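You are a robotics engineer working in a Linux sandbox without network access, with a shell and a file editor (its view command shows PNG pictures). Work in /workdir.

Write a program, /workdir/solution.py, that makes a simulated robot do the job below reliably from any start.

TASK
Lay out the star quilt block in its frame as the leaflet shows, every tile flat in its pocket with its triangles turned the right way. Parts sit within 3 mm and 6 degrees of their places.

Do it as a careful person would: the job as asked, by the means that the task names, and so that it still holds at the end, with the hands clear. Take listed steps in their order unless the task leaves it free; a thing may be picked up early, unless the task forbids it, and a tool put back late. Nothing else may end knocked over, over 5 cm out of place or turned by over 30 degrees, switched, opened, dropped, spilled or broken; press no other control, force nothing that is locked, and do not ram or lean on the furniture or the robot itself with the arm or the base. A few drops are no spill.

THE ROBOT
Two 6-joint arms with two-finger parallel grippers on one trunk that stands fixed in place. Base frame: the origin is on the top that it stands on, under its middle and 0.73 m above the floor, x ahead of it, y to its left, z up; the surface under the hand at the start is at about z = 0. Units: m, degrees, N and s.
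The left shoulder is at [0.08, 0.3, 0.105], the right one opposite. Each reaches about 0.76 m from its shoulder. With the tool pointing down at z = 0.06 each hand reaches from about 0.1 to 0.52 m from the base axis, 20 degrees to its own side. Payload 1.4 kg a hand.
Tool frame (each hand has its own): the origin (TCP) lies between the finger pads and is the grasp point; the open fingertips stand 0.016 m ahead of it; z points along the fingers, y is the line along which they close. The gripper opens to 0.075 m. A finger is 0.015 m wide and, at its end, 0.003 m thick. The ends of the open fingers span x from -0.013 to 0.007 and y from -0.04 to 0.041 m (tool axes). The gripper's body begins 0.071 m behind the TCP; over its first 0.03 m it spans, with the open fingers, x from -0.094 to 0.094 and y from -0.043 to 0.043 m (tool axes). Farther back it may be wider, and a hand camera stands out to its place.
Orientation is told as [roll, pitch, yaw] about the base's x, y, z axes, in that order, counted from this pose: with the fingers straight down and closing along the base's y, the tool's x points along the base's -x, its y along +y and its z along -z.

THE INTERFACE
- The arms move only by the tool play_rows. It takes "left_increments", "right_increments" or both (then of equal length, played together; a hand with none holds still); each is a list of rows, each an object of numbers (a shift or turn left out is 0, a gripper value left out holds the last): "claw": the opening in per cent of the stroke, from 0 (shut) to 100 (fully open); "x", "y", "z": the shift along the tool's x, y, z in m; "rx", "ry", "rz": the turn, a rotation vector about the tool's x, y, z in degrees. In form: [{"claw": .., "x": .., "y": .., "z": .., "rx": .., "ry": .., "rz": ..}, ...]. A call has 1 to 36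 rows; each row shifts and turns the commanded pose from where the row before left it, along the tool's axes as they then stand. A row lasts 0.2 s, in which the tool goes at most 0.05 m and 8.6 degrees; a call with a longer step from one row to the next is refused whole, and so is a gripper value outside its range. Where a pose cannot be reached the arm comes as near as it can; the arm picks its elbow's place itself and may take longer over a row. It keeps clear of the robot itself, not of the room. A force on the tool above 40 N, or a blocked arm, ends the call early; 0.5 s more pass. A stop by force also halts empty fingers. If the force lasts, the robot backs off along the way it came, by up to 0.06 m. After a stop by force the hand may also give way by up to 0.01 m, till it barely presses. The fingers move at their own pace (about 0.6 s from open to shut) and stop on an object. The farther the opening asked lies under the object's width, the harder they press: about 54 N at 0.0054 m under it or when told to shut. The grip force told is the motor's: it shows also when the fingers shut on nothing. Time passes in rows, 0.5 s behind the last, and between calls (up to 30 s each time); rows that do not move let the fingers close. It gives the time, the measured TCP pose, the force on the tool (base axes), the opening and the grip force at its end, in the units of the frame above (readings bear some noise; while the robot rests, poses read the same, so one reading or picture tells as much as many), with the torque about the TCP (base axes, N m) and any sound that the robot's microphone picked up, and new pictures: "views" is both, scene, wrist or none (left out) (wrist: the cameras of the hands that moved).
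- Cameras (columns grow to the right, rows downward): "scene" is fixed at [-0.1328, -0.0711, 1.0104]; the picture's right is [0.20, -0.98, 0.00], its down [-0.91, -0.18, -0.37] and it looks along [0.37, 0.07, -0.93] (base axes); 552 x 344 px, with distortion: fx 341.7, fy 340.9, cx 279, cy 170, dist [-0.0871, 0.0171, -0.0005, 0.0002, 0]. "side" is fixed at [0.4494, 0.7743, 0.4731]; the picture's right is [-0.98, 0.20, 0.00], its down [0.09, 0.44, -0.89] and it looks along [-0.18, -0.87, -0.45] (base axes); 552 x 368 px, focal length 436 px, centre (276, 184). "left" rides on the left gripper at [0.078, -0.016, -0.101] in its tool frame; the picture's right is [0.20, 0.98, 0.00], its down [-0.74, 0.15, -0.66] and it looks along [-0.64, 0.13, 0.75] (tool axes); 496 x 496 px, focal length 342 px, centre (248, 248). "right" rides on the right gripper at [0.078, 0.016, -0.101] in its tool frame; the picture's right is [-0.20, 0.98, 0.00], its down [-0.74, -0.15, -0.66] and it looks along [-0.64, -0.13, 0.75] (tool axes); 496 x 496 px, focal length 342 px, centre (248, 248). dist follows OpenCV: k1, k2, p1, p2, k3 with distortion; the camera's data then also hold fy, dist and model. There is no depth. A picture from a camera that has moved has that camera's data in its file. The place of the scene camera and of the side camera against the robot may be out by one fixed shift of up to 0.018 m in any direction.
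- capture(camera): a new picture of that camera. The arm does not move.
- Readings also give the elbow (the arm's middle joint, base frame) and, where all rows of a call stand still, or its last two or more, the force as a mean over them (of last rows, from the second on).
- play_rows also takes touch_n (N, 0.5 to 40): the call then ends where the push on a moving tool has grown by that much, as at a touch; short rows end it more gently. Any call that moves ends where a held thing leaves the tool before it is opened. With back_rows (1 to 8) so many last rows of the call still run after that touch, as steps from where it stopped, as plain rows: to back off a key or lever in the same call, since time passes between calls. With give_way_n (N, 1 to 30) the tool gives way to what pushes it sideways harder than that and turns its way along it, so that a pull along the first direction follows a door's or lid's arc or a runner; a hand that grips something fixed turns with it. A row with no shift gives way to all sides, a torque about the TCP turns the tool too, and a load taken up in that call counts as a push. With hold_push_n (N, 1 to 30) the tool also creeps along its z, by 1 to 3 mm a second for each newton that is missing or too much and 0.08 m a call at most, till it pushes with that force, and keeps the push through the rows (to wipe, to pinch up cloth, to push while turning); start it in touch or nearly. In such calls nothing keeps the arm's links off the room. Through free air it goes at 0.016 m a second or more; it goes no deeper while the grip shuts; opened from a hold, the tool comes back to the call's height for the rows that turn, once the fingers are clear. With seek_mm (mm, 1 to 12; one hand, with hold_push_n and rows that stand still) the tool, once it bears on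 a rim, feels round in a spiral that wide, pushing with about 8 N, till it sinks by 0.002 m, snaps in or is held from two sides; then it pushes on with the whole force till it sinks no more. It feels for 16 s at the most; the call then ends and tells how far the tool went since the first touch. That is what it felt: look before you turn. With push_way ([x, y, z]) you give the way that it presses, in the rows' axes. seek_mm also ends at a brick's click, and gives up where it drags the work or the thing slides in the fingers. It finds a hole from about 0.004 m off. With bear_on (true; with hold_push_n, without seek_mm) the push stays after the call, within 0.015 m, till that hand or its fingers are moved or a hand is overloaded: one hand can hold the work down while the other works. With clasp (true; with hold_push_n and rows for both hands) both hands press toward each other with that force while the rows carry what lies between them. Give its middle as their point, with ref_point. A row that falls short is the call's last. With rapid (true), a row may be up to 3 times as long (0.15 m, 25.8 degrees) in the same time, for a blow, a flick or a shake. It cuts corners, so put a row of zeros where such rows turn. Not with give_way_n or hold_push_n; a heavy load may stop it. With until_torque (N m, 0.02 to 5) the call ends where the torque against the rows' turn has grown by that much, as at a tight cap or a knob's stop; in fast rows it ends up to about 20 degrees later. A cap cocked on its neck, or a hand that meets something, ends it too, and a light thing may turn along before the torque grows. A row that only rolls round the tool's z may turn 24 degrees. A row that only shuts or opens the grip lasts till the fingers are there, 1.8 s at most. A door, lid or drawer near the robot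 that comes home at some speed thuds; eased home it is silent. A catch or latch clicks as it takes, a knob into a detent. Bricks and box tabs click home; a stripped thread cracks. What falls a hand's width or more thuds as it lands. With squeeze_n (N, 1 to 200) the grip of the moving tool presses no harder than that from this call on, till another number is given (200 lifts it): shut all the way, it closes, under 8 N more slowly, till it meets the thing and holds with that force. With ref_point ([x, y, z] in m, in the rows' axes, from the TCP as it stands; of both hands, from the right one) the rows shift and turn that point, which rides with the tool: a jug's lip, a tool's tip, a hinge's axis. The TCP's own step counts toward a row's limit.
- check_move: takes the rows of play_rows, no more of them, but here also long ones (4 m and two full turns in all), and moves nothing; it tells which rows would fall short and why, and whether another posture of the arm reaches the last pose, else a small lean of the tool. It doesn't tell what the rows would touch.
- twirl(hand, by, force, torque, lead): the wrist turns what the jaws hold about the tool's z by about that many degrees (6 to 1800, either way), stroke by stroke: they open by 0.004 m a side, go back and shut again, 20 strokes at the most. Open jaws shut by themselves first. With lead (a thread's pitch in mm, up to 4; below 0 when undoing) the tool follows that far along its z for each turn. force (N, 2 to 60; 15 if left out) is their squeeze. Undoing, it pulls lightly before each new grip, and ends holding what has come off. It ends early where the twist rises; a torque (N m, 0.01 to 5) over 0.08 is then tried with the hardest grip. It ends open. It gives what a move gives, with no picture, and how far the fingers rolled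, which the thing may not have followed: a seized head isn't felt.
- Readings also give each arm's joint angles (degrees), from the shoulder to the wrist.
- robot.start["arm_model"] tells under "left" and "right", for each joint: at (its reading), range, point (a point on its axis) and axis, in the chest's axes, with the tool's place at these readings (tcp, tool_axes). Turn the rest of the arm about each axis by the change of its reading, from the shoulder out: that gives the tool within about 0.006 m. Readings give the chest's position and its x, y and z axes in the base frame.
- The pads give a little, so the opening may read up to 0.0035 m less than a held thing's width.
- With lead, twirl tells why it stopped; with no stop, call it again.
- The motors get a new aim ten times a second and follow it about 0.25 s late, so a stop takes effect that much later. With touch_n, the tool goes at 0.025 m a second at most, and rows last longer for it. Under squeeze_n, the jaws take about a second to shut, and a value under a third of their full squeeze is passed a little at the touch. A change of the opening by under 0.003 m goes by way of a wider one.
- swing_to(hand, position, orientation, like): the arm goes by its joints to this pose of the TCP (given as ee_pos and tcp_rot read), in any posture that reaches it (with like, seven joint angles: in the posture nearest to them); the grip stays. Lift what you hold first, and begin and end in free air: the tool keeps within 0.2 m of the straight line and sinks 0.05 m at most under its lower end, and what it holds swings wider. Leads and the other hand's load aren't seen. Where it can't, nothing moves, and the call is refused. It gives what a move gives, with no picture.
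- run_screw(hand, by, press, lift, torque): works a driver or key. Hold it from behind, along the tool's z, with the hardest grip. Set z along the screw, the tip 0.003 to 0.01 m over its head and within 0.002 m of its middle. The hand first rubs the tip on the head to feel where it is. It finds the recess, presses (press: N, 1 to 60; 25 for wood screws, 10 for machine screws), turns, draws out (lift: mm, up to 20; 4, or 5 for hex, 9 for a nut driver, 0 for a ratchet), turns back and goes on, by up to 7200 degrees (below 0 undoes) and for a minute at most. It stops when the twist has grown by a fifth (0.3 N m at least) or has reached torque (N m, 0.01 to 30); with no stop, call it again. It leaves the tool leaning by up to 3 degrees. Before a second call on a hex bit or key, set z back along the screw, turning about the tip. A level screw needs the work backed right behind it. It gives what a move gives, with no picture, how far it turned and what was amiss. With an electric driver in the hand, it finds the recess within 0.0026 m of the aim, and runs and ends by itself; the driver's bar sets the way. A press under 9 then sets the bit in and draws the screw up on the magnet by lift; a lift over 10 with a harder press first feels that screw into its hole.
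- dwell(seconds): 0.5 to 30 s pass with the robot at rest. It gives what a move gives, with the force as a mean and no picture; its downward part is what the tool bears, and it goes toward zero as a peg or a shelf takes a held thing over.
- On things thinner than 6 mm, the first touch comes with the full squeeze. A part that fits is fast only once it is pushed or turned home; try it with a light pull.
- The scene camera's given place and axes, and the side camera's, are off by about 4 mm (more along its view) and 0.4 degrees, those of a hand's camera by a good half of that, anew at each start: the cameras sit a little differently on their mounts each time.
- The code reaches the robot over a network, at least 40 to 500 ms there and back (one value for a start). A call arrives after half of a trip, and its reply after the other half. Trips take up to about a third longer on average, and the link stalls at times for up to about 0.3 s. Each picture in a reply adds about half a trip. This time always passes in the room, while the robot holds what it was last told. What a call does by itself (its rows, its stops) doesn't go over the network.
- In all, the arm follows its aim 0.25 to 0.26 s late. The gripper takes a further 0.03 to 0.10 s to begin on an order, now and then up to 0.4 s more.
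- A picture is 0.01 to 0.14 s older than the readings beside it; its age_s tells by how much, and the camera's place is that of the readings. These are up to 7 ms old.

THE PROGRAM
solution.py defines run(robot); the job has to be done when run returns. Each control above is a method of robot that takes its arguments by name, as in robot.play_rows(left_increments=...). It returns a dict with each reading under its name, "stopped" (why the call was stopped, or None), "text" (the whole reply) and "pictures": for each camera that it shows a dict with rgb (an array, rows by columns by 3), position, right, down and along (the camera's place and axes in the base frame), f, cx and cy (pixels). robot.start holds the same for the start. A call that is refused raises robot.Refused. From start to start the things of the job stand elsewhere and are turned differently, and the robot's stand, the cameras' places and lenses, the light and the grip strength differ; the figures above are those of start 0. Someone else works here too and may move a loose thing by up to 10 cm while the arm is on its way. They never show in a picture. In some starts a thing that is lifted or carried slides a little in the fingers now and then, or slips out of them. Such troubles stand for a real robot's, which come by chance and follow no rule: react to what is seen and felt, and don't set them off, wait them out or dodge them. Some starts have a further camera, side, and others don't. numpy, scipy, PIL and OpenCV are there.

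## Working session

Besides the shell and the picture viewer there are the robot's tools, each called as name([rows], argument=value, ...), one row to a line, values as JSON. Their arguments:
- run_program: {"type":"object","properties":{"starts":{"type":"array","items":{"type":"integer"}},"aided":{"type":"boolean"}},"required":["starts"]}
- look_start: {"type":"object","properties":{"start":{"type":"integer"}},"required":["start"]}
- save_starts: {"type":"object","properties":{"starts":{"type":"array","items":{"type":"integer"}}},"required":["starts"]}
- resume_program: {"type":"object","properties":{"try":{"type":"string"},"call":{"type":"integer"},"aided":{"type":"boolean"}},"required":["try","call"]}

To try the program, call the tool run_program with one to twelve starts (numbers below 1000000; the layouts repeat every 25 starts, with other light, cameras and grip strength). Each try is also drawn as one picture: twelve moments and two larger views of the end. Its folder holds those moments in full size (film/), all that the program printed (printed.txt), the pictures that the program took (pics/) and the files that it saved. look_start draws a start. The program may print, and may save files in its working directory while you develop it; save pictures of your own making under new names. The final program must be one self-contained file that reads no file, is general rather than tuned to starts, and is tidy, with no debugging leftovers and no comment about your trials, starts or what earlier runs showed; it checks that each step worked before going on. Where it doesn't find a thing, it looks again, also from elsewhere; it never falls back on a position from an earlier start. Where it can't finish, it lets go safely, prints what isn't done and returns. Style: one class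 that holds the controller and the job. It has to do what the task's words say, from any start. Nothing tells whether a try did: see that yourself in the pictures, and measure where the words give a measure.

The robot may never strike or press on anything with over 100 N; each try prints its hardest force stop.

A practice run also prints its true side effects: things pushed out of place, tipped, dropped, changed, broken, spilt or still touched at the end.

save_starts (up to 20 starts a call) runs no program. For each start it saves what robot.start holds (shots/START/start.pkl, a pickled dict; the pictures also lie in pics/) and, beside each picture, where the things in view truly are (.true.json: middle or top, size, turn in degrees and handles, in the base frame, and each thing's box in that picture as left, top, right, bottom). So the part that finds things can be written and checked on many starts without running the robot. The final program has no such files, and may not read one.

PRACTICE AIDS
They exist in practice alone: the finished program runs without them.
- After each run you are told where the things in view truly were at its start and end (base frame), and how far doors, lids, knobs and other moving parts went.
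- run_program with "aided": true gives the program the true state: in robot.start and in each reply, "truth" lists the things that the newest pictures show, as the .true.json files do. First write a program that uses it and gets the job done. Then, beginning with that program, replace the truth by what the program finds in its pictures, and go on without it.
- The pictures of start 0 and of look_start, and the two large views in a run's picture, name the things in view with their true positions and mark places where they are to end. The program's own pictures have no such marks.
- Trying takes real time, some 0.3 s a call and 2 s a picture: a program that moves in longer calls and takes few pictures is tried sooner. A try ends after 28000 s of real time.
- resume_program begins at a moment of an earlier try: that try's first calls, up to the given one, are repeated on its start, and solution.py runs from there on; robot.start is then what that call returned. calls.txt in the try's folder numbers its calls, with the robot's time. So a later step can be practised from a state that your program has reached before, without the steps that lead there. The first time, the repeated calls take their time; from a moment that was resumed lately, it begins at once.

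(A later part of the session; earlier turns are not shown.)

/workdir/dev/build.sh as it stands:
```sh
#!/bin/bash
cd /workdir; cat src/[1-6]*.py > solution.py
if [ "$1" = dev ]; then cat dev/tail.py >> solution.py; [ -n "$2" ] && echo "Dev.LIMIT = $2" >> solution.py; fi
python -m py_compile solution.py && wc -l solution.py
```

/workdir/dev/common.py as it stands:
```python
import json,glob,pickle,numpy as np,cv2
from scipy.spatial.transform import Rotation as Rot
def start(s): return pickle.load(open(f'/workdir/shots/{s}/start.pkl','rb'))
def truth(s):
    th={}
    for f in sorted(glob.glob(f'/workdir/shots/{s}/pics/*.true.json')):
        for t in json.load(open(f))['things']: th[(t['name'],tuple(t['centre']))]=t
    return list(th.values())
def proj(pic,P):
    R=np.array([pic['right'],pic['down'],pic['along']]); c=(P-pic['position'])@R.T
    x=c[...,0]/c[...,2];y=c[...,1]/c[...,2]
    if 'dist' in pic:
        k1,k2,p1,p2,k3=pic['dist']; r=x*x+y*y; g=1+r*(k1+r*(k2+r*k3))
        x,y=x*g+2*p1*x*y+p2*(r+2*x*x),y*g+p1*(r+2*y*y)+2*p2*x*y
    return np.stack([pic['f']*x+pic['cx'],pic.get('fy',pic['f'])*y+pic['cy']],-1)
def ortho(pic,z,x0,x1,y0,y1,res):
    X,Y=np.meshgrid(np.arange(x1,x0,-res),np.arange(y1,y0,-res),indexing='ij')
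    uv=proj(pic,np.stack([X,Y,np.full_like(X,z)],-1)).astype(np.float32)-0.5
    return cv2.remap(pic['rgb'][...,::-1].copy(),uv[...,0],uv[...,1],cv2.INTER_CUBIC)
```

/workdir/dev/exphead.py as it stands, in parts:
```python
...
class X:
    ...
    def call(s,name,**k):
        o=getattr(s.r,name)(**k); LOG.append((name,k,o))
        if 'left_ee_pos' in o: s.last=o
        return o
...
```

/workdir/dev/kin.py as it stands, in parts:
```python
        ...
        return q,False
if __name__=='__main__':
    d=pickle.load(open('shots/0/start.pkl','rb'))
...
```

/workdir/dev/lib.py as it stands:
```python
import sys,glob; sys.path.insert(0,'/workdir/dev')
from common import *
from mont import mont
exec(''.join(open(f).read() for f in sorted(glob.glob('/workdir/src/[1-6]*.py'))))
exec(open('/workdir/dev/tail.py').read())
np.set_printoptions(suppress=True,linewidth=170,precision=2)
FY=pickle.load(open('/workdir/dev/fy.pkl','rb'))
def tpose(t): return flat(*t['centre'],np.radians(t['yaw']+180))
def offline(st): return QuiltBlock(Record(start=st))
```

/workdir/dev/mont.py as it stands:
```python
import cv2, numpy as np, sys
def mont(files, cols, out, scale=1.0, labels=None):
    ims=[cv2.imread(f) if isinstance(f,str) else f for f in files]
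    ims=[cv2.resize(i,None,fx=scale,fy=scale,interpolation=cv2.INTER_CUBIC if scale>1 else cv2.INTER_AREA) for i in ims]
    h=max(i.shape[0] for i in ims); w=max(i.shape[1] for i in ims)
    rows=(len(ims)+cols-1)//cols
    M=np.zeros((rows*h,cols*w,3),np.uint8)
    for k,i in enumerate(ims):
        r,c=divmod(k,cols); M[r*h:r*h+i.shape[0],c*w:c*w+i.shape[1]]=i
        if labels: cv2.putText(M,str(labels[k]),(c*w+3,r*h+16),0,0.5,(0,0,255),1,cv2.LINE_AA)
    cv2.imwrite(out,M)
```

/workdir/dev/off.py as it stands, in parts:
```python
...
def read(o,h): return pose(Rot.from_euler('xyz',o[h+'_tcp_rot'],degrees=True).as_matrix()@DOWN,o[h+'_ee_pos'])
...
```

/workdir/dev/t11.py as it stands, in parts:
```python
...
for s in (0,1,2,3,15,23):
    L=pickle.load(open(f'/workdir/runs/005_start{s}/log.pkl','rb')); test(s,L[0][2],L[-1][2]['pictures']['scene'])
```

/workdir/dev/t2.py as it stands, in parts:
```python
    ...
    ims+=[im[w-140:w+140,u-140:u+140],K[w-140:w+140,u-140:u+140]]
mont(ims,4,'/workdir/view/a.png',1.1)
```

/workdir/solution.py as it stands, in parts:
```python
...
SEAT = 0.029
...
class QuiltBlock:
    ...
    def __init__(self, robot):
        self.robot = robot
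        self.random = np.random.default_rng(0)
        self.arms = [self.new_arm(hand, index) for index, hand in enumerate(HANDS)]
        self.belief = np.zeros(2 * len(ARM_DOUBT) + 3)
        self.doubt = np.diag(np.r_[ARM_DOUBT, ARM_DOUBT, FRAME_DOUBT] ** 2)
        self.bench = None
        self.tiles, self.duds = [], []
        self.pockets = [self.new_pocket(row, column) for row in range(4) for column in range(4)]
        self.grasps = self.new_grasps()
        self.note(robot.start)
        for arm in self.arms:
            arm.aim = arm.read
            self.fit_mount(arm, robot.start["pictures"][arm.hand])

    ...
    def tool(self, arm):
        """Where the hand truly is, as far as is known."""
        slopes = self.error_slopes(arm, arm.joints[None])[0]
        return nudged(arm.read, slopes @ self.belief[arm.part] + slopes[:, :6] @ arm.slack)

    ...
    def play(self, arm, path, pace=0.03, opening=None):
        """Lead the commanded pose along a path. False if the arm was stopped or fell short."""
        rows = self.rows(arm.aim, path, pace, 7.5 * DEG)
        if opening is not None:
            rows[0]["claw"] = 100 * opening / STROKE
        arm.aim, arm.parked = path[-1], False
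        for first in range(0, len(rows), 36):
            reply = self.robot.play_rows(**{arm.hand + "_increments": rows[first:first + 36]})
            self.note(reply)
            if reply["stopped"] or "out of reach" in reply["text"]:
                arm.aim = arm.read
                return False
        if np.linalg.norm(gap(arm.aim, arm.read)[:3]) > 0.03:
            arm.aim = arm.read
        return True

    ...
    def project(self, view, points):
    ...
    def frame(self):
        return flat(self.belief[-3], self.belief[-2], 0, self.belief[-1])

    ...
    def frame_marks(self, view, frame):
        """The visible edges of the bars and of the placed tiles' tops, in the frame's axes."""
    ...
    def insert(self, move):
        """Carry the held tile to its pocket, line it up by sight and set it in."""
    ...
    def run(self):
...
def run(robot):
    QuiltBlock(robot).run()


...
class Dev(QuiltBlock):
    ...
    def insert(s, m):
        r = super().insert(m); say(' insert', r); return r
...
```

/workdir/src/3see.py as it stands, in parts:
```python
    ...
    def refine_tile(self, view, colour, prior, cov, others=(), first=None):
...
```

```bash
cd /workdir
cat > dev/replay.py <<'E'
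"""replay(run, hook): replays the run's own solution.py on its log. hook(job, arm, view, index, reply) after each look."""
import sys,glob,pickle,numpy as np,cv2; sys.path.insert(0,'/workdir/dev')
from mont import mont
np.set_printoptions(suppress=True,linewidth=170,precision=2)
def rundir(run): return sorted(glob.glob(f'/workdir/runs/{run}*'))[-1]
def load(run): return pickle.load(open(rundir(run)+'/log.pkl','rb'))
def unpack(o): return dict(o,pictures={n:dict(p,rgb=cv2.imdecode(p['rgb'],1) if p['rgb'].ndim<3 else p['rgb']) for n,p in o.get('pictures',{}).items()})
class Done(BaseException): pass
class Fake:
    class Refused(Exception): pass
    def __init__(s,L,stop): s.L=L; s.i=0; s.start=L[0][2]; s.stop=stop
    def __getattr__(s,name):
        def call(**k):
            if s.i+1>=min(len(s.L),s.stop+1): raise Done()
            s.i+=1; assert s.L[s.i][0]==name,(s.i,name,s.L[s.i][0]); return unpack(s.L[s.i][2])
        return call
def replay(run,hook=None,stop=10**9,patch=None):
    G={}; exec(open(rundir(run)+'/solution.py').read(),G); L=load(run); r=Fake(L,stop)
    class H(G['Dev']):
        def look(s,arm):
            v=super().look(arm)
            if hook: hook(s,arm,v,r.i,L[r.i][2],G)
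            return v
    if patch: patch(H,G)
    j=H(G['Logged'](r))
    try: j.run()
    except Done: pass
    return j,G
def draw(j,G,v,arm=None):
    im=np.ascontiguousarray(v.rgb[...,::-1].astype(np.uint8))
    def box(T,col):
        P=G['carry'](T,G['CORNERS'])
        if ((P-v.eye[:3,3])@v.eye[:3,2]).min()<0.02: return
        uv=j.project(v,P)
        for a,b in G['EDGES'][[0,1,2,3,4,9],:2]: cv2.line(im,tuple((uv[a]*16-8).round().astype(int)),tuple((uv[b]*16-8).round().astype(int)),col,1,cv2.LINE_AA,4)
    for t in j.tiles: box(t.pose,(255,0,255) if t.rough else (0,255,0) if t.pocket else (0,0,255))
    if arm and arm.held: box(j.tool(arm)@arm.held.grip,(255,255,0))
    mk=j.frame_marks(v,j.frame())
    for u in j.project(v,G['carry'](j.frame(),mk[:,:3])): cv2.circle(im,tuple((u*16-8).round().astype(int)),12,(255,0,0),-1,cv2.LINE_AA,4)
    return im
def show(run,calls,cols=3,scale=1.0):
    ims=[];lab=[]
    def hook(j,arm,v,i,o,G):
        if i+1 in calls: ims.append(draw(j,G,v,arm)); lab.append(i+1)
    j,G=replay(run,hook,max(calls)); mont(ims,cols,'/workdir/view/a.png',scale,lab); return j,G
if __name__=='__main__': show(sys.argv[1],[int(a) for a in sys.argv[2:]])
E
cd dev; python replay.py 008 32 38 42 49 74 78; cat > t12.py <<'E'
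from replay import *
def hook(j,arm,v,i,o,G):
    tp=lambda t:G['flat'](*t['centre'],np.radians(t['yaw']+180))
    E=[(t.colour,t.pose) for t in v.measured]+([('held',j.tool(arm)@arm.held.grip)] if arm.held else [])
    for c,T in E:
        t=min(o['truth'],key=lambda t:G['apart'](tp(t),T)); print(i+1,c,G['brief'](T),'true',t['centre'],t['yaw']-180,t['tilt'], G['mm'](arm.held.grip[:3,3]) if c=='held' else '')
replay('008',hook)
L=load('008')
for i in list(range(49,74)):
    n,k,o=L[i]
    if n=='play_rows':
        r=k['left_increments']; print(i,len(r),(np.array([[x.get(a,0) for a in 'xyz'] for x in r]).sum(0)*1000).round(1),o['left_ee_pos'],o['left_tcp_rot'],o['left_ft_force'])
E
python t12.py
```

```text
The robot refused a call: limit
12 gold (198.4 165.3 21.1 y-147.6 t0.0) true [0.198, 0.165, 0.021] -147.0 0 
15 gold (290.2 -170.1 20.1 y36.2 t0.0) true [0.287, -0.17, 0.021] -323.0 0 
23 gold (298.5 168.5 21.7 y92.0 t0.0) true [0.302, 0.168, 0.021] -269.0 0 
29 blue (378.9 171.0 20.8 y90.0 t0.0) true [0.382, 0.168, 0.021] -271.0 0 
32 blue (142.8 -122.8 18.8 y-174.6 t4.2) true [0.137, -0.119, 0.01] -175.0 0 
35 blue (140.3 -122.2 15.5 y-174.9 t0.0) true [0.137, -0.119, 0.01] -175.0 0 
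35 gold (157.5 -211.5 21.7 y146.5 t13.1) true [0.153, -0.208, 0.017] -215.0 14 
38 blue (136.3 -123.1 12.0 y-174.6 t0.0) true [0.137, -0.119, 0.01] -175.0 0 
42 blue (136.1 -122.5 11.8 y-174.7 t0.0) true [0.137, -0.119, 0.01] -175.0 0 
49 held (322.9 27.6 68.0 y-89.8 t0.7) true [0.324, 0.026, 0.069] -91.0 0 [ 0.7  0.2 12.3]
54 held (327.8 29.6 41.4 y-88.5 t1.1) true [0.328, 0.027, 0.041] -90.0 0 [ 1.6  0.4 10.8]
62 held (329.0 28.1 41.6 y-89.3 t0.4) true [0.329, 0.025, 0.041] -91.0 1 [ 1.6  0.6 10.8]
70 held (327.6 28.9 39.0 y-88.9 t0.4) true [0.328, 0.026, 0.039] -91.0 1 [ 1.6  0.7 10.9]
74 held (327.7 29.5 31.5 y-88.7 t0.9) true [0.328, 0.026, 0.031] -91.0 1 [ 1.9  0.7 10.5]
78 blue (326.7 29.5 29.0 y-89.0 t0.0) true [0.327, 0.026, 0.029] -90.0 0 
The robot refused a call: limit
Not done: the blue tile in row 2, column 3.
Not done: the blue tile in row 3, column 2.
Not done: the blue tile in row 3, column 3.
Not done: the gold tile in row 1, column 2.
Not done: the gold tile in row 1, column 3.
Not done: the gold tile in row 2, column 1.
Not done: the gold tile in row 2, column 4.
Not done: the gold tile in row 3, column 1.
Not done: the gold tile in row 3, column 4.
Not done: the gold tile in row 4, column 2.
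Not done: the gold tile in row 4, column 3.
Not done: the green tile in row 1, column 1.
Not done: the green tile in row 1, column 4.
Not done: the green tile in row 4, column 1.
Not done: the green tile in row 4, column 4.
49 1 [0.7 2.6 8.5] [0.3276, 0.0192, 0.0783] [2.7, -0.2, -89.7] [-0.7, 0.8, -0.5]
50 1 [ 0.2 -0.   4.3] [0.3283, 0.0197, 0.0743] [2.8, -0.3, -89.6] [0.9, -0.9, 0.6]
51 2 [-0.1 -1.3 18.6] [0.3284, 0.0186, 0.0593] [3.1, -0.7, -89.4] [-0.3, -1.0, 0.6]
52 1 [ 0.2 -0.8  2.5] [0.3273, 0.0192, 0.056] [2.8, -0.4, -89.5] [-2.7, 3.0, 0.1]
54 1 [-0.8 -0.3  1.3] [0.3265, 0.0184, 0.054] [2.3, -0.3, -90.1] [-5.2, 5.4, -0.9]
55 1 [-0.8 -0.3 -0.2] [0.3275, 0.0178, 0.0525] [1.7, -0.2, -90.2] [-6.8, 6.5, -2.1]
56 1 [ 0.6  0.1 -1.2] [0.3279, 0.0175, 0.0526] [1.8, -0.2, -90.3] [1.1, -1.6, 0.5]
57 1 [ 0.6 -0.1 -1.1] [0.3283, 0.0186, 0.0526] [1.7, -0.1, -90.3] [0.4, -1.3, 0.3]
58 1 [ 0.  -0.5 -1.1] [0.3272, 0.0203, 0.0525] [1.7, -0.2, -90.3] [3.1, -4.5, 0.7]
59 1 [-1.3  0.4 -1.3] [0.3273, 0.0198, 0.0536] [1.7, -0.1, -90.3] [-1.5, 1.6, -0.9]
60 1 [-0.8  0.2 -0.4] [0.3281, 0.0181, 0.0558] [1.9, -0.4, -90.4] [-2.0, 2.7, -0.9]
62 1 [ 0.2 -1.2  1.4] [0.3267, 0.0169, 0.0561] [1.6, -0.7, -90.6] [4.2, -5.8, 0.6]
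63 1 [ 0.7 -0.5  1.3] [0.3258, 0.0196, 0.053] [1.2, -0.2, -90.5] [-5.0, 5.3, -2.5]
64 1 [-0.5  1.  -0.3] [0.3268, 0.0185, 0.0543] [1.3, -0.5, -90.5] [-1.1, 2.4, -0.7]
65 1 [0.1 0.4 0.5] [0.3269, 0.0183, 0.0543] [1.4, -0.5, -90.5] [-2.0, 0.3, -0.5]
66 1 [0.2 0.3 0.1] [0.3287, 0.0183, 0.0543] [1.8, -0.4, -90.0] [1.9, -3.7, 0.1]
67 1 [ 0.3 -0.9  0.4] [0.3273, 0.018, 0.0536] [1.8, -0.3, -90.1] [1.6, -0.9, 0.4]
68 1 [-0.3 -1.   0. ] [0.3265, 0.0184, 0.0533] [1.4, -0.2, -90.5] [-0.7, 1.0, -0.1]
70 4 [-0.2 -0.4 11. ] [0.327, 0.0184, 0.046] [1.6, -0.4, -90.4] [4.2, -4.5, 1.5]
71 2 [-0.2 -0.3  3.8] [0.327, 0.0184, 0.0454] [1.7, -0.6, -90.4] [0.0, -0.5, 3.1]
72 1 [-0.3 -0.2  2.7] [0.327, 0.0184, 0.0449] [1.7, -0.6, -90.4] [-1.3, 1.6, 3.9]
```

View /workdir/view/a.png

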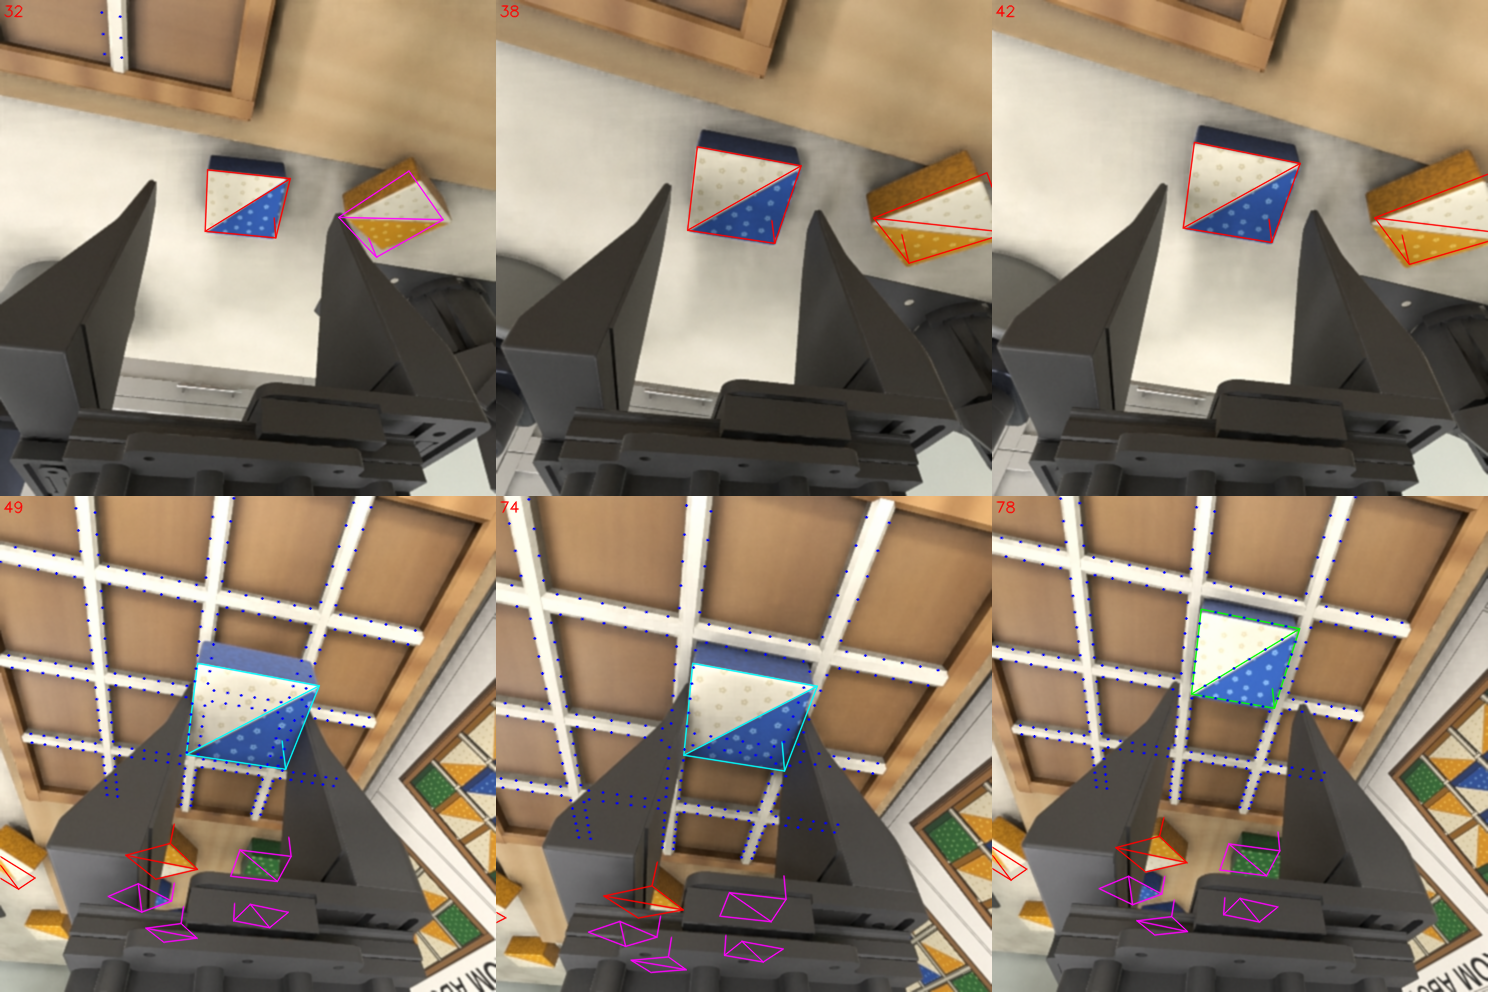

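```bash
cd /workdir/dev; python - <<'E'
from replay import *
L=load('008')
for i in list(range(34,49)):
    n,k,o=L[i]
    tt=[(t['centre'],t['tilt']) for t in o.get('truth',[]) if t['name'][0]=='b' and t['centre'][0]<.2]
    if n=='play_rows':
        r=k['left_increments']; print(i,len(r),(np.array([[x.get(a,0) for a in 'xyz'] for x in r]).sum(0)*1000).round(1),r[0].get('claw'),o['left_ee_pos'],o['left_tcp_rot'],o['left_ft_force'],o['left_width'],o['left_finger_force'],tt)
    else: print(i,n,tt)
def hook(j,arm,v,i,o,G):
    if i>28:
        T=j.tool(arm); print(i+1,G['brief'](T),G['mm'](T[:3,3]-arm.read[:3,3]),G['mm'](arm.mount[:3,3]),arm.mount_support)
        if i==41:
            tl=v.measured[0]
            for cov in (G['spread'](2,4),G['spread'](10,4),G['spread'](10,0.3)):
                f=j.refine_tile(v,'blue',tl.pose,cov); print('   ',G['brief'](f.pose),f.share,f.score,G['twist'](np.sqrt(np.diag(f.cov))))
replay('008',hook,50)
E
```

```text
34 capture [([0.137, -0.119, 0.01], 0)]
35 4 [-3.1 -0.5 35.9] 80.0 [0.1357, -0.1309, 0.0562] [2.8, 2.5, -175.1] [-0.7, -3.7, 1.6] 0.06 0.0 [([0.137, -0.119, 0.01], 0)]
36 1 [-0.3 -1.1  1.5] None [0.1347, -0.1303, 0.0535] [2.0, 2.0, -175.5] [-0.5, -4.9, 0.6] 0.06 0.0 [([0.137, -0.119, 0.01], 0)]
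37 capture [([0.137, -0.119, 0.01], 0)]
38 1 [-2.4 -0.3  2. ] None [0.1322, -0.1302, 0.0519] [1.8, 1.9, -175.3] [1.0, -4.6, 1.6] 0.06 0.1 [([0.137, -0.119, 0.01], 0)]
39 1 [-2.1  0.   0.9] None [0.1319, -0.1301, 0.0515] [1.7, 1.9, -175.1] [-0.2, 1.1, -0.5] 0.06 0.0 [([0.137, -0.119, 0.01], 0)]
40 1 [-1.8  0.1  0.6] None [0.13, -0.1306, 0.0514] [1.8, 1.9, -175.1] [0.2, 1.3, 0.5] 0.06 0.0 [([0.137, -0.119, 0.01], 0)]
41 capture [([0.137, -0.119, 0.01], 0)]
42 3 [-1.5 -1.  19.9] None [0.1293, -0.13, 0.031] [2.2, 1.9, -175.3] [-0.1, 0.0, 1.3] 0.06 0.1 [([0.137, -0.119, 0.01], 0)]
43 1 [0 0 0] 40.0 [0.1293, -0.1298, 0.0307] [2.1, 1.9, -175.3] [0.4, 0.4, 1.2] 0.043 49.9 [([0.137, -0.119, 0.01], 0)]
44 3 [  0.4   0.4 -12. ] None [0.1294, -0.1292, 0.0384] [1.7, 2.0, -175.3] [-0.5, 1.4, -0.4] 0.043 49.5 [([0.137, -0.119, 0.018], 0)]
45 4 [  1.7   1.5 -49.6] None [0.1288, -0.1289, 0.0843] [1.0, 2.0, -175.4] [0.7, 1.8, -2.3] 0.043 49.6 [([0.136, -0.119, 0.063], 1)]
46 check_move [([0.136, -0.119, 0.063], 1)]
47 14 [243.   22.5   8.1] None [0.3235, 0.0185, 0.0841] [2.3, 0.2, -90.1] [1.0, -0.1, 0.4] 0.043 50.0 []
48 capture []
32 (169.7 -118.0 87.1 y77.9 t179.8) [ 6.3  7.6 -4.7] [  81.3  -16.3 -103.7] 70.0
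35 (140.4 -121.2 85.5 y-174.2 t176.1) [ 7.2  7.2 -4.9] [  81.3  -16.3 -103.7] 70.0
38 (139.7 -123.1 48.9 y21.9 t179.8) [ 5.   7.2 -4.6] [  81.3  -16.3 -103.7] 70.0
42 (137.0 -122.9 46.8 y85.1 t179.9) [ 7.   7.7 -4.6] [  81.3  -16.3 -103.7] 70.0
    (136.3 -122.4 12.1 y-175.0 t0.9) 0.7105921273942889 0.8557664366056589 [0.2 0.1 0.3 0.7 0.3 0.3]
    (136.2 -122.5 11.9 y-174.8 t0.9) 0.6755402034053968 0.845269344457946 [0.2 0.1 0.3 0.7 0.3 0.3]
    (136.1 -122.5 11.9 y-174.9 t0.2) 0.6993188179072893 0.8597836668857988 [0.2 0.1 0.3 0.3 0.2 0.2]
49 (322.9 26.8 80.3 y11.4 t179.4) [-0.6  8.3 -3.8] [  81.3  -16.3 -103.7] 70.0
```

```bash
cd /workdir; wc -l src/*.py; cat src/1head.py src/2arm.py
```

```text
  175 src/1head.py
  220 src/2arm.py
  289 src/3see.py
  230 src/4world.py
  151 src/5plan.py
  260 src/6job.py
 1325 total
"""Lay out the star quilt block: blue pinwheel, gold points, green corners.

The scene camera gives the rough layout. Each hand camera is then fitted to the
known shapes (fingers, frame, tiles), which tells where the hand truly is, so
every grasp and every insertion is steered by sight and checked afterwards.
Poses are 4 x 4 matrices in the base frame, in metres and radians.
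"""
from types import SimpleNamespace as Record

import cv2
import numpy as np
from scipy.optimize import linear_sum_assignment
from scipy.spatial.transform import Rotation

HANDS = ("left", "right")
SIDE = {"left": 1, "right": -1}
DEG = np.pi / 180
DOWN = np.diag([-1.0, 1.0, -1.0])

# A tile's coloured corner is at (+x, +y) in its own axes.
HALF = np.array([0.022, 0.022, 0.010])
SQUARE = np.array([[1, 1, 1], [-1, 1, 1], [-1, -1, 1], [1, -1, 1]])
CORNERS = np.vstack([SQUARE * [0.02186, 0.02186, 0.010], SQUARE * [0.0216, 0.0216, -0.009]])
FACE_NORMALS = np.array([[0, 0, 1], [0, 0, 1], [0, 1, 0], [-1, 0, 0],
                         [0, -1, 0], [1, 0, 0], [0, 0, -1]], float)
OUTSIDE, FLANK, CREAM, PRINT = range(4)
# The colour step from each print to its surroundings, chosen to be blind to the printed dots.
FADE = {"blue": (0.5, 0, -1), "gold": (-1, -0.3, 0.35), "green": (0.5, -1, 0.3)}
# Each edge: its two corners, the face on its left and the face on its right.
EDGES = np.array([[0, 1, 0, 2], [1, 2, 1, 3], [2, 3, 1, 4], [3, 0, 0, 5], [1, 3, 0, 1],
                  [4, 5, 2, 6], [5, 6, 3, 6], [6, 7, 4, 6], [7, 4, 5, 6],
                  [0, 4, 2, 5], [1, 5, 3, 2], [2, 6, 4, 3], [3, 7, 5, 4]])
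SPOTS = np.array([[13, 13, 10], [15, -7, 10], [-7, 15, 10], [5, 5, 10],
                  [-13, -13, 10], [-15, 7, 10], [7, -15, 10], [-5, -5, 10]]) * 1e-3

# The frame and its surroundings, in the frame's axes: the origin lies on the table under its middle.
PITCH = 0.0525
BAR = ((0.0036, 0.0246), (0.0026, 0.0258))
FRAME_BOX = np.array([0.1125, 0.1125, 0.026])
BOARD_BOX = np.array([0.125, 0.335, 0.011])
SEAT = 0.029
LEAFLET_FOOT, LEAFLET_SLOPE, LEAFLET_HALF, LEAFLET_TOP = 0.128, 0.6, 0.215, 0.27
BACK_WALL, SIDE_WALL = 0.33, -0.58

# The leaflet's block, far row first: each tile's colour and where its coloured corner points.
PATTERN = (("green NW", "gold SW", "gold SE", "green NW"),
           ("gold NE", "blue NE", "blue SE", "gold NW"),
           ("gold SE", "blue NW", "blue SW", "gold SW"),
           ("green NW", "gold NW", "gold NE", "green NW"))
QUARTERS = {"NW": 0, "SW": 1, "SE": 2, "NE": 3}
COLOURS = ("blue", "gold", "green")

# The hand camera, the outline of one shut finger and the hand's hull, in tool axes.
CAMERA_AT = np.array([0.0782, -0.0163, -0.1002])
CAMERA_AXES = np.array([[0.2030, 0.9792, 0.0], [-0.7386, 0.1531, -0.6565], [-0.6429, 0.1333, 0.7543]])
FINGER = np.array([[6.6, 21.7, -46.3], [6.5, 7.2, -11.7], [6.4, 2.4, 15.7],
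                   [5.4, 0.0, 15.5], [-7.1, 0.0, 14.9], [-45.2, 1.8, -29.9]]) * 1e-3
FINGER_ROOT = np.array([[-70, 2, -60], [7, 0, -66], [7, 26, -66]]) * 1e-3
FINGER_HULL = np.array([[6.5, 2.4, 15.5], [-7, 1.5, 15], [0, 0, 15.5], [6.5, 4.2, 5], [-15, 2, 5],
                        [6.5, 7, -12], [-23, 3, -4], [-33, 3, -15], [-45, 4, -30], [-58, 4, -36],
                        [-70, 5, -42], [-82, 5, -47], [-94, 6, -52], [7, 26, -60], [-45, 20, -60]]) * 1e-3
BODY_HULL = np.array([[-94, 43, -71], [-94, 15, -71], [94, 30, -90], [94, 0, -90], [50, 20, -110]]) * 1e-3
WRIST = np.array([-0.044, 0, 0])
FINGERTIP = 0.0155
STROKE = 0.075

# The arms. What is learnt of each: joint offsets, sag of three joints, the camera's turn,
# and a joint error that is forgotten as the joint moves on.
JOINTS = [0, 1, 3, 4, 5, 6]
BACKLASH = np.array([0.14, 0.04, 0.02, 0.04, 0.03, 0.06]) * DEG
ARM_DOUBT = np.r_[[2.0] * 6, [3.0] * 3, [0.25] * 3, 0.08, 0.3, 0.3, 0.3, 0.12, 0.12] * DEG
ARM_MEMORY = np.r_[[np.inf] * 12, 1, 15, 15, 15, 1, 1] * DEG
FRAME_DOUBT = np.array([0.015, 0.015, 2 * DEG])
MAST = np.array([0.0, 0.0])

# The height of the fingertips and of a held tile's middle on the way.
CARRY = 0.068
# Grasp styles: lean about the closing line, shift off the middle, skew to the flanks, and cost.
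# The shifted ones are for tiles in cramped places, which are then put down and gripped anew.
STYLES = ((0, 0, 0, 0), (-10, 0, 0, 0.2), (10, 0, 0, 0.3), (-20, 0, 0, 0.7), (20, 0, 0, 0.9),
          (15, 0.011, 0, 1.5), (25, 0.011, 0, 2), (15, 0.009, 20, 3), (15, 0.009, -20, 3),
          (25, 0.009, 20, 3.5), (25, 0.009, -20, 3.5))
CRAMPED = np.array(STYLES)[:, 1] > 0
REGRIP = 4.0
NEVER = 1000.0


def pose(turn=np.eye(3), at=(0, 0, 0)):
    out = np.tile(np.eye(4), np.shape(turn)[:-2] + (1, 1))
    out[..., :3, :3], out[..., :3, 3] = turn, at
    return out


def spin(vector):
    return Rotation.from_rotvec(vector).as_matrix()


def turn_of(matrix):
    return Rotation.from_matrix(matrix[..., :3, :3]).as_rotvec()


def flat(x, y, z, yaw):
    return pose(spin([0, 0, yaw]), (x, y, z))


def inverse(T):
    return pose(T[:3, :3].T, -T[:3, :3].T @ T[:3, 3])


def carry(T, points):
    if T.ndim > 2:
        return points @ T[:, :3, :3].transpose(0, 2, 1) + T[:, None, :3, 3]
    return points @ T[:3, :3].T + T[:3, 3]


def raised(T, height):
    out = T.copy()
    out[..., 2, 3] += height
    return out


def nudged(T, step, pivot=None):
    """T shifted by step[:3] and turned by step[3:] about the pivot (base axes)."""
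    pivot = T[:3, 3] if pivot is None else pivot
    turn = spin(step[3:])
    return pose(turn @ T[:3, :3], turn @ (T[:3, 3] - pivot) + pivot + step[:3])


def gap(T, goal):
    """The step that nudges T onto the goal."""
    turn = turn_of(goal[..., :3, :3] @ np.swapaxes(T[..., :3, :3], -1, -2))
    return np.concatenate([goal[..., :3, 3] - T[..., :3, 3], turn], -1)


def apart(A, B):
    """The level distance between two poses."""
    return np.linalg.norm(A[..., :2, 3] - B[..., :2, 3], axis=-1)


def yaw_of(T):
    return np.arctan2(T[..., 1, 0] - T[..., 0, 1], T[..., 0, 0] + T[..., 1, 1])


def tilt_of(T):
    return np.arccos(np.clip(T[2, 2], -1, 1))


def wrap(angle, period=2 * np.pi):
    return (angle + period / 2) % period - period / 2


def ramp(value, low, high):
    return np.clip((value - low) / (high - low), 0, 1)


def above_box(points, half):
    """The distance from a box that is open downwards; negative inside."""
    out = np.concatenate([np.abs(points[..., :2]), points[..., 2:]], -1) - half
    return np.linalg.norm(np.maximum(out, 0), axis=-1) + np.minimum(out.max(-1), 0)


def spread(shift, turn):
    """A covariance from deviations in millimetres and degrees."""
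    return np.diag(np.r_[np.ones(3) * shift * 1e-3, np.ones(3) * turn * DEG] ** 2)


def sample(image, uv):
    """Bilinear values of an image at pixel places of any shape; 0 outside."""
    points = np.clip(uv, -99, 9999).reshape(-1, 2).astype(np.float32) - 0.5
    count = len(points)
    points = np.pad(points, ((0, -count % 512 + 512 * (count == 0)), (0, 0))).reshape(-1, 512, 2)
    values = cv2.remap(image, points, None, cv2.INTER_LINEAR)
    return values.reshape((-1,) + image.shape[2:])[:count].reshape(uv.shape[:-1] + image.shape[2:])



class QuiltBlock:
    """The controller and the job."""

    def __init__(self, robot):
        self.robot = robot
        self.random = np.random.default_rng(0)
        self.arms = [self.new_arm(hand, index) for index, hand in enumerate(HANDS)]
        self.belief = np.zeros(2 * len(ARM_DOUBT) + 3)
        self.doubt = np.diag(np.r_[ARM_DOUBT, ARM_DOUBT, FRAME_DOUBT] ** 2)
        self.bench = None
        self.tiles, self.duds = [], []
        self.pockets = [self.new_pocket(row, column) for row in range(4) for column in range(4)]
        self.grasps = self.new_grasps()
        self.note(robot.start)
        for arm in self.arms:
            arm.aim = arm.read
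            self.fit_mount(arm, robot.start["pictures"][arm.hand])

    # ------------------------------------------------------------------ arm model

    def new_arm(self, hand, index):
        start = self.robot.start
        model = start["arm_model"][hand]
        chest = pose(Rotation.from_matrix(np.transpose(start["chest axes"])).as_matrix(), start["chest position"])
        axes = np.array(model["axis"])[JOINTS] @ chest[:3, :3].T
        mirror = np.array([1, SIDE[hand], 1])
        camera = Rotation.from_matrix((CAMERA_AXES * mirror).T * [SIDE[hand], 1, 1]).as_matrix()
        return Record(hand=hand, part=slice(index * len(ARM_DOUBT), (index + 1) * len(ARM_DOUBT)),
                      zero=np.radians(model["at"])[JOINTS], limits=np.radians(model["range"])[JOINTS],
                      points=carry(chest, np.array(model["point"])[JOINTS]),
                      axes=axes / np.linalg.norm(axes, axis=1, keepdims=True),
                      home=chest @ pose(Rotation.from_matrix(np.transpose(model["tool_axes"])).as_matrix(),
                                        model["tcp"]),
                      joints=np.radians(model["at"])[JOINTS], slack=np.zeros(6),
                      bracket=pose(camera, CAMERA_AT * mirror), mount=pose(camera, CAMERA_AT * mirror),
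                      mount_support=-1, looks=0, held=None, parked=False)

    def forward(self, arm, joints):
        """Tool poses, Jacobians and joint places for rows of joint angles."""
        chain, axes, points = pose(np.tile(np.eye(3), (len(joints), 1, 1))), [], []
        for axis, point, angle in zip(arm.axes, arm.points, (joints - arm.zero).T):
            axes.append(chain[:, :3, :3] @ axis)
            points.append(chain[:, :3, :3] @ point + chain[:, :3, 3])
            turn = spin(np.outer(angle, axis))
            chain = chain @ pose(turn, point - turn @ point)
        tools, axes, points = chain @ arm.home, np.stack(axes, 1), np.stack(points, 1)
        jacobians = np.concatenate([np.cross(axes, tools[:, None, :3, 3] - points), axes], 2)
        return tools, jacobians.transpose(0, 2, 1), points

    def error_slopes(self, arm, joints):
        """How each learnt figure moves the true tool away from the read one."""
        tools, jacobians, points = self.forward(arm, joints)
        ends = np.concatenate([points[:, 1:4], tools[:, None, :3, 3]], 1)
        masses = (ends[:, 1:] + ends[:, :-1]) / 2
        loads = [(np.cross(masses[:, k:] - ends[:, k, None], [0, 0, -1]).sum(1) * jacobians[:, 3:, k + 1]).sum(1)
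                 for k in range(3)]
        camera = np.concatenate([np.zeros((len(joints), 3, 3)), tools[:, :3, :3]], 1)
        return np.concatenate([jacobians, jacobians[:, :, 1:4] * np.stack(loads, 1)[:, None], camera, jacobians], 2)

    def remembered(self, arm, joints):
        """The share of each learnt figure that still holds at these joint angles."""
        return np.exp(-np.tile(np.abs(joints - arm.joints), 3) / ARM_MEMORY)

    def errors(self, arm, joints):
        """The steps from read to true tool poses at these joint angles."""
        figures = self.belief[arm.part] * self.remembered(arm, joints)
        return np.einsum("nij,nj->ni", self.error_slopes(arm, joints), figures)

    def tool(self, arm):
        """Where the hand truly is, as far as is known."""
        slopes = self.error_slopes(arm, arm.joints[None])[0]
        return nudged(arm.read, slopes @ self.belief[arm.part] + slopes[:, :6] @ arm.slack)

    def polar(self, arm, T):
        """A tool pose as the wrist's radius and bearing, the height, the roll and the lean."""
        wrist = T[..., :3, :3] @ WRIST + T[..., :3, 3] - arm.points[0]
        bearing, yaw = np.arctan2(wrist[..., 1], wrist[..., 0]), yaw_of(T[..., :3, :3] @ DOWN)
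        lean = turn_of(spin(np.multiply.outer(-yaw, [0, 0, 1])) @ T[..., :3, :3] @ DOWN)
        return np.stack([np.hypot(wrist[..., 0], wrist[..., 1]), bearing, T[..., 2, 3],
                         wrap(yaw - bearing), lean[..., 0], lean[..., 1]], -1)

    def from_polar(self, arm, values):
        radius, bearing, height, roll, *lean = values
        turn = spin([0, 0, bearing + roll]) @ spin([*lean, 0]) @ DOWN
        at = (arm.points[0] - turn @ WRIST)[:2] + radius * np.array([np.cos(bearing), np.sin(bearing)])
        return pose(turn, (*at, height))

    def solve(self, arm, goals):
        """Joint readings that put the hand truly at these poses, and their room to the joint limits."""
        away = self.polar(arm, goals) - self.polar(arm, arm.home)
        joints = np.tile(arm.zero, (len(goals), 1))
        joints[:, 0] += away[:, 1] * np.sign(arm.axes[0, 2])
        joints[:, 5] += away[:, 3] * np.sign(arm.axes[5, 2])
        for _ in range(9):
            tools, jacobians, _ = self.forward(arm, joints)
            miss, across = gap(tools, goals), jacobians.transpose(0, 2, 1)
            damped = np.linalg.solve(across @ jacobians + 1e-5 * np.eye(6), across)
            step = np.einsum("nij,nj->ni", damped, miss)
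            joints += step * np.minimum(1, 0.5 / (np.abs(step).max(1, keepdims=True) + 1e-9))
        joints -= np.einsum("nij,nj->ni", damped, self.errors(arm, joints))
        room = np.minimum(joints - arm.limits[:, 0], arm.limits[:, 1] - joints).min(1)
        return joints, np.where(np.abs(miss).max(1) < 0.002, room, -1)

    # ------------------------------------------------------------------ motion

    def note(self, reply):
        """Take in new readings."""
        for arm in self.arms:
            joints = np.radians(reply[arm.hand + "_joint angles"])[JOINTS]
            keep, fresh = np.ones(len(self.belief)), np.zeros(len(self.belief))
            keep[arm.part] = self.remembered(arm, joints)
            fresh[arm.part] = ARM_DOUBT ** 2 * (1 - keep[arm.part] ** 2)
            self.belief, self.doubt = self.belief * keep, self.doubt * np.outer(keep, keep) + np.diag(fresh)
            arm.slack = np.clip(arm.slack - (joints - arm.joints), -BACKLASH, BACKLASH)
            turn = Rotation.from_euler("xyz", reply[arm.hand + "_tcp_rot"], degrees=True).as_matrix()
            arm.joints, arm.read = joints, pose(turn @ DOWN, reply[arm.hand + "_ee_pos"])
            arm.opening = reply[arm.hand + "_width"]

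    def rows(self, start, path, pace, twist):
        rows = []
        for goal in path:
            step = inverse(start) @ goal
            turn = turn_of(step)
            count = int(max(np.linalg.norm(step[:3, 3]) / pace, np.linalg.norm(turn) / twist)) + 1
            for done in range(count):
                values = np.r_[spin(-turn * done / count) @ step[:3, 3], turn / DEG] / count
                rows.append(dict(zip(("x", "y", "z", "rx", "ry", "rz"), values.tolist())))
            start = goal
        return rows

    def play(self, arm, path, pace=0.03, opening=None):
        """Lead the commanded pose along a path. False if the arm was stopped or fell short."""
        rows = self.rows(arm.aim, path, pace, 7.5 * DEG)
        if opening is not None:
            rows[0]["claw"] = 100 * opening / STROKE
        arm.aim, arm.parked = path[-1], False
        for first in range(0, len(rows), 36):
            reply = self.robot.play_rows(**{arm.hand + "_increments": rows[first:first + 36]})
            self.note(reply)
            if reply["stopped"] or "out of reach" in reply["text"]:
                arm.aim = arm.read
                return False
        if np.linalg.norm(gap(arm.aim, arm.read)[:3]) > 0.03:
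            arm.aim = arm.read
        return True

    def set_grip(self, arm, opening):
        self.note(self.robot.play_rows(**{arm.hand + "_increments": [{"claw": 100 * opening / STROKE}]}))

    def shift(self, arm, step, pace=0.01, opening=None):
        return self.play(arm, [nudged(arm.aim, np.asarray(step, float))], pace, opening)

    def misfit(self, arm, goal, level, height, turn):
        """The step to a goal for the fingertips, and its size as a share of the tolerances."""
        tool = self.tool(arm)
        tip = pose(at=(0, 0, FINGERTIP))
        miss = gap(tool @ tip, goal @ tip)
        return gap(tool, goal), max(np.hypot(*miss[:2]) / level, abs(miss[2]) / height, np.abs(miss[3:]).max() / turn)

    def settle(self, arm, goal, level=0.001, height=0.0015, turn=1.0 * DEG, tries=7, opening=None):
        """Bring the hand to a near pose, working off what friction and sag leave."""
        for attempt in range(tries):
            step, size = self.misfit(arm, goal, level, height, turn)
            if size < 1 and opening is None:
                break
            if not self.shift(arm, step * (1 if size > 4 else 0.7), opening=opening):
                return False
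            opening = None
        return self.misfit(arm, goal, level, height, turn)[1] < 2

    def rise(self, arm, height=CARRY):
        """Lift the fingertips straight up to this height."""
        for _ in range(3):
            lack = height - carry(self.tool(arm), np.array([0, 0, FINGERTIP]))[2]
            if lack < 0.005 or not self.shift(arm, [0, 0, lack, 0, 0, 0], pace=0.015):
                break

    def route(self, arm, goal, then=()):
        """Commanded poses that swing the hand to a goal clear of the room and the robot, or None.
        The poses in `then` have to be open from there as well."""
        here = self.tool(arm)
        first, last = self.polar(arm, here), self.polar(arm, goal)
        need = min(0.012, self.room_around(arm, np.array([here, goal])).min() - 0.003)
        for low, high in ((0.22, 1.0), (0.25, 0.41), (0.27, 0.37), (0.29, 0.32), (0.26, 0.26)):
            corners = np.array([first, first, last, last])
            corners[1:3, 0] = np.clip(corners[1:3, 0], low, high)
            path = []
            for a, b in zip(corners, corners[1:]):
                turn = max(abs(b - a)[[1, 3, 4, 5]].max(), abs((b - a)[[1, 3]].sum()))
                count = int(np.ceil(max(abs(b - a)[[0, 2]].max() / 0.03, turn / (14 * DEG))))
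                path += [self.from_polar(arm, values) for values in np.linspace(a, b, count + 1)[1:]]
            path = np.array(path[:-1] + [goal] + list(then))
            joints, room = self.solve(arm, path)
            if room.min() < 0.5 * DEG or self.room_around(arm, path[:len(path) - len(then)]).min() < need:
                continue
            aims = [nudged(T, -error) for T, error in zip(path, self.errors(arm, joints))]
            rows = self.rows(arm.aim, aims[::-1][::1 + len(aims) // 37][::-1], 1.0, np.pi)
            if "fall short" not in self.robot.check_move(**{arm.hand + "_increments": rows})["text"]:
                return aims[:len(aims) - len(then)]
        return None

    def travel(self, arm, goal, then=(), opening=None):
        """Go to a pose above the work, with the other arm out of the way."""
        for other in self.arms:
            if other is not arm:
                self.park(other)
        self.rise(arm)
        path = self.route(arm, goal, then)
        return path is not None and self.play(arm, path, opening=opening)

    def park(self, arm):
        """Fold the arm up and away to its own side."""
        for bearing in (40, 25, 10, 0):
            goal = self.from_polar(arm, [0.23, SIDE[arm.hand] * bearing * DEG, 0.12, 0, 0, 0])
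            if not arm.parked and self.room_around(arm, goal[None])[0] > 0.03:
                self.rise(arm)
                path = self.route(arm, goal)
                arm.parked = path is not None and self.play(arm, path)
```

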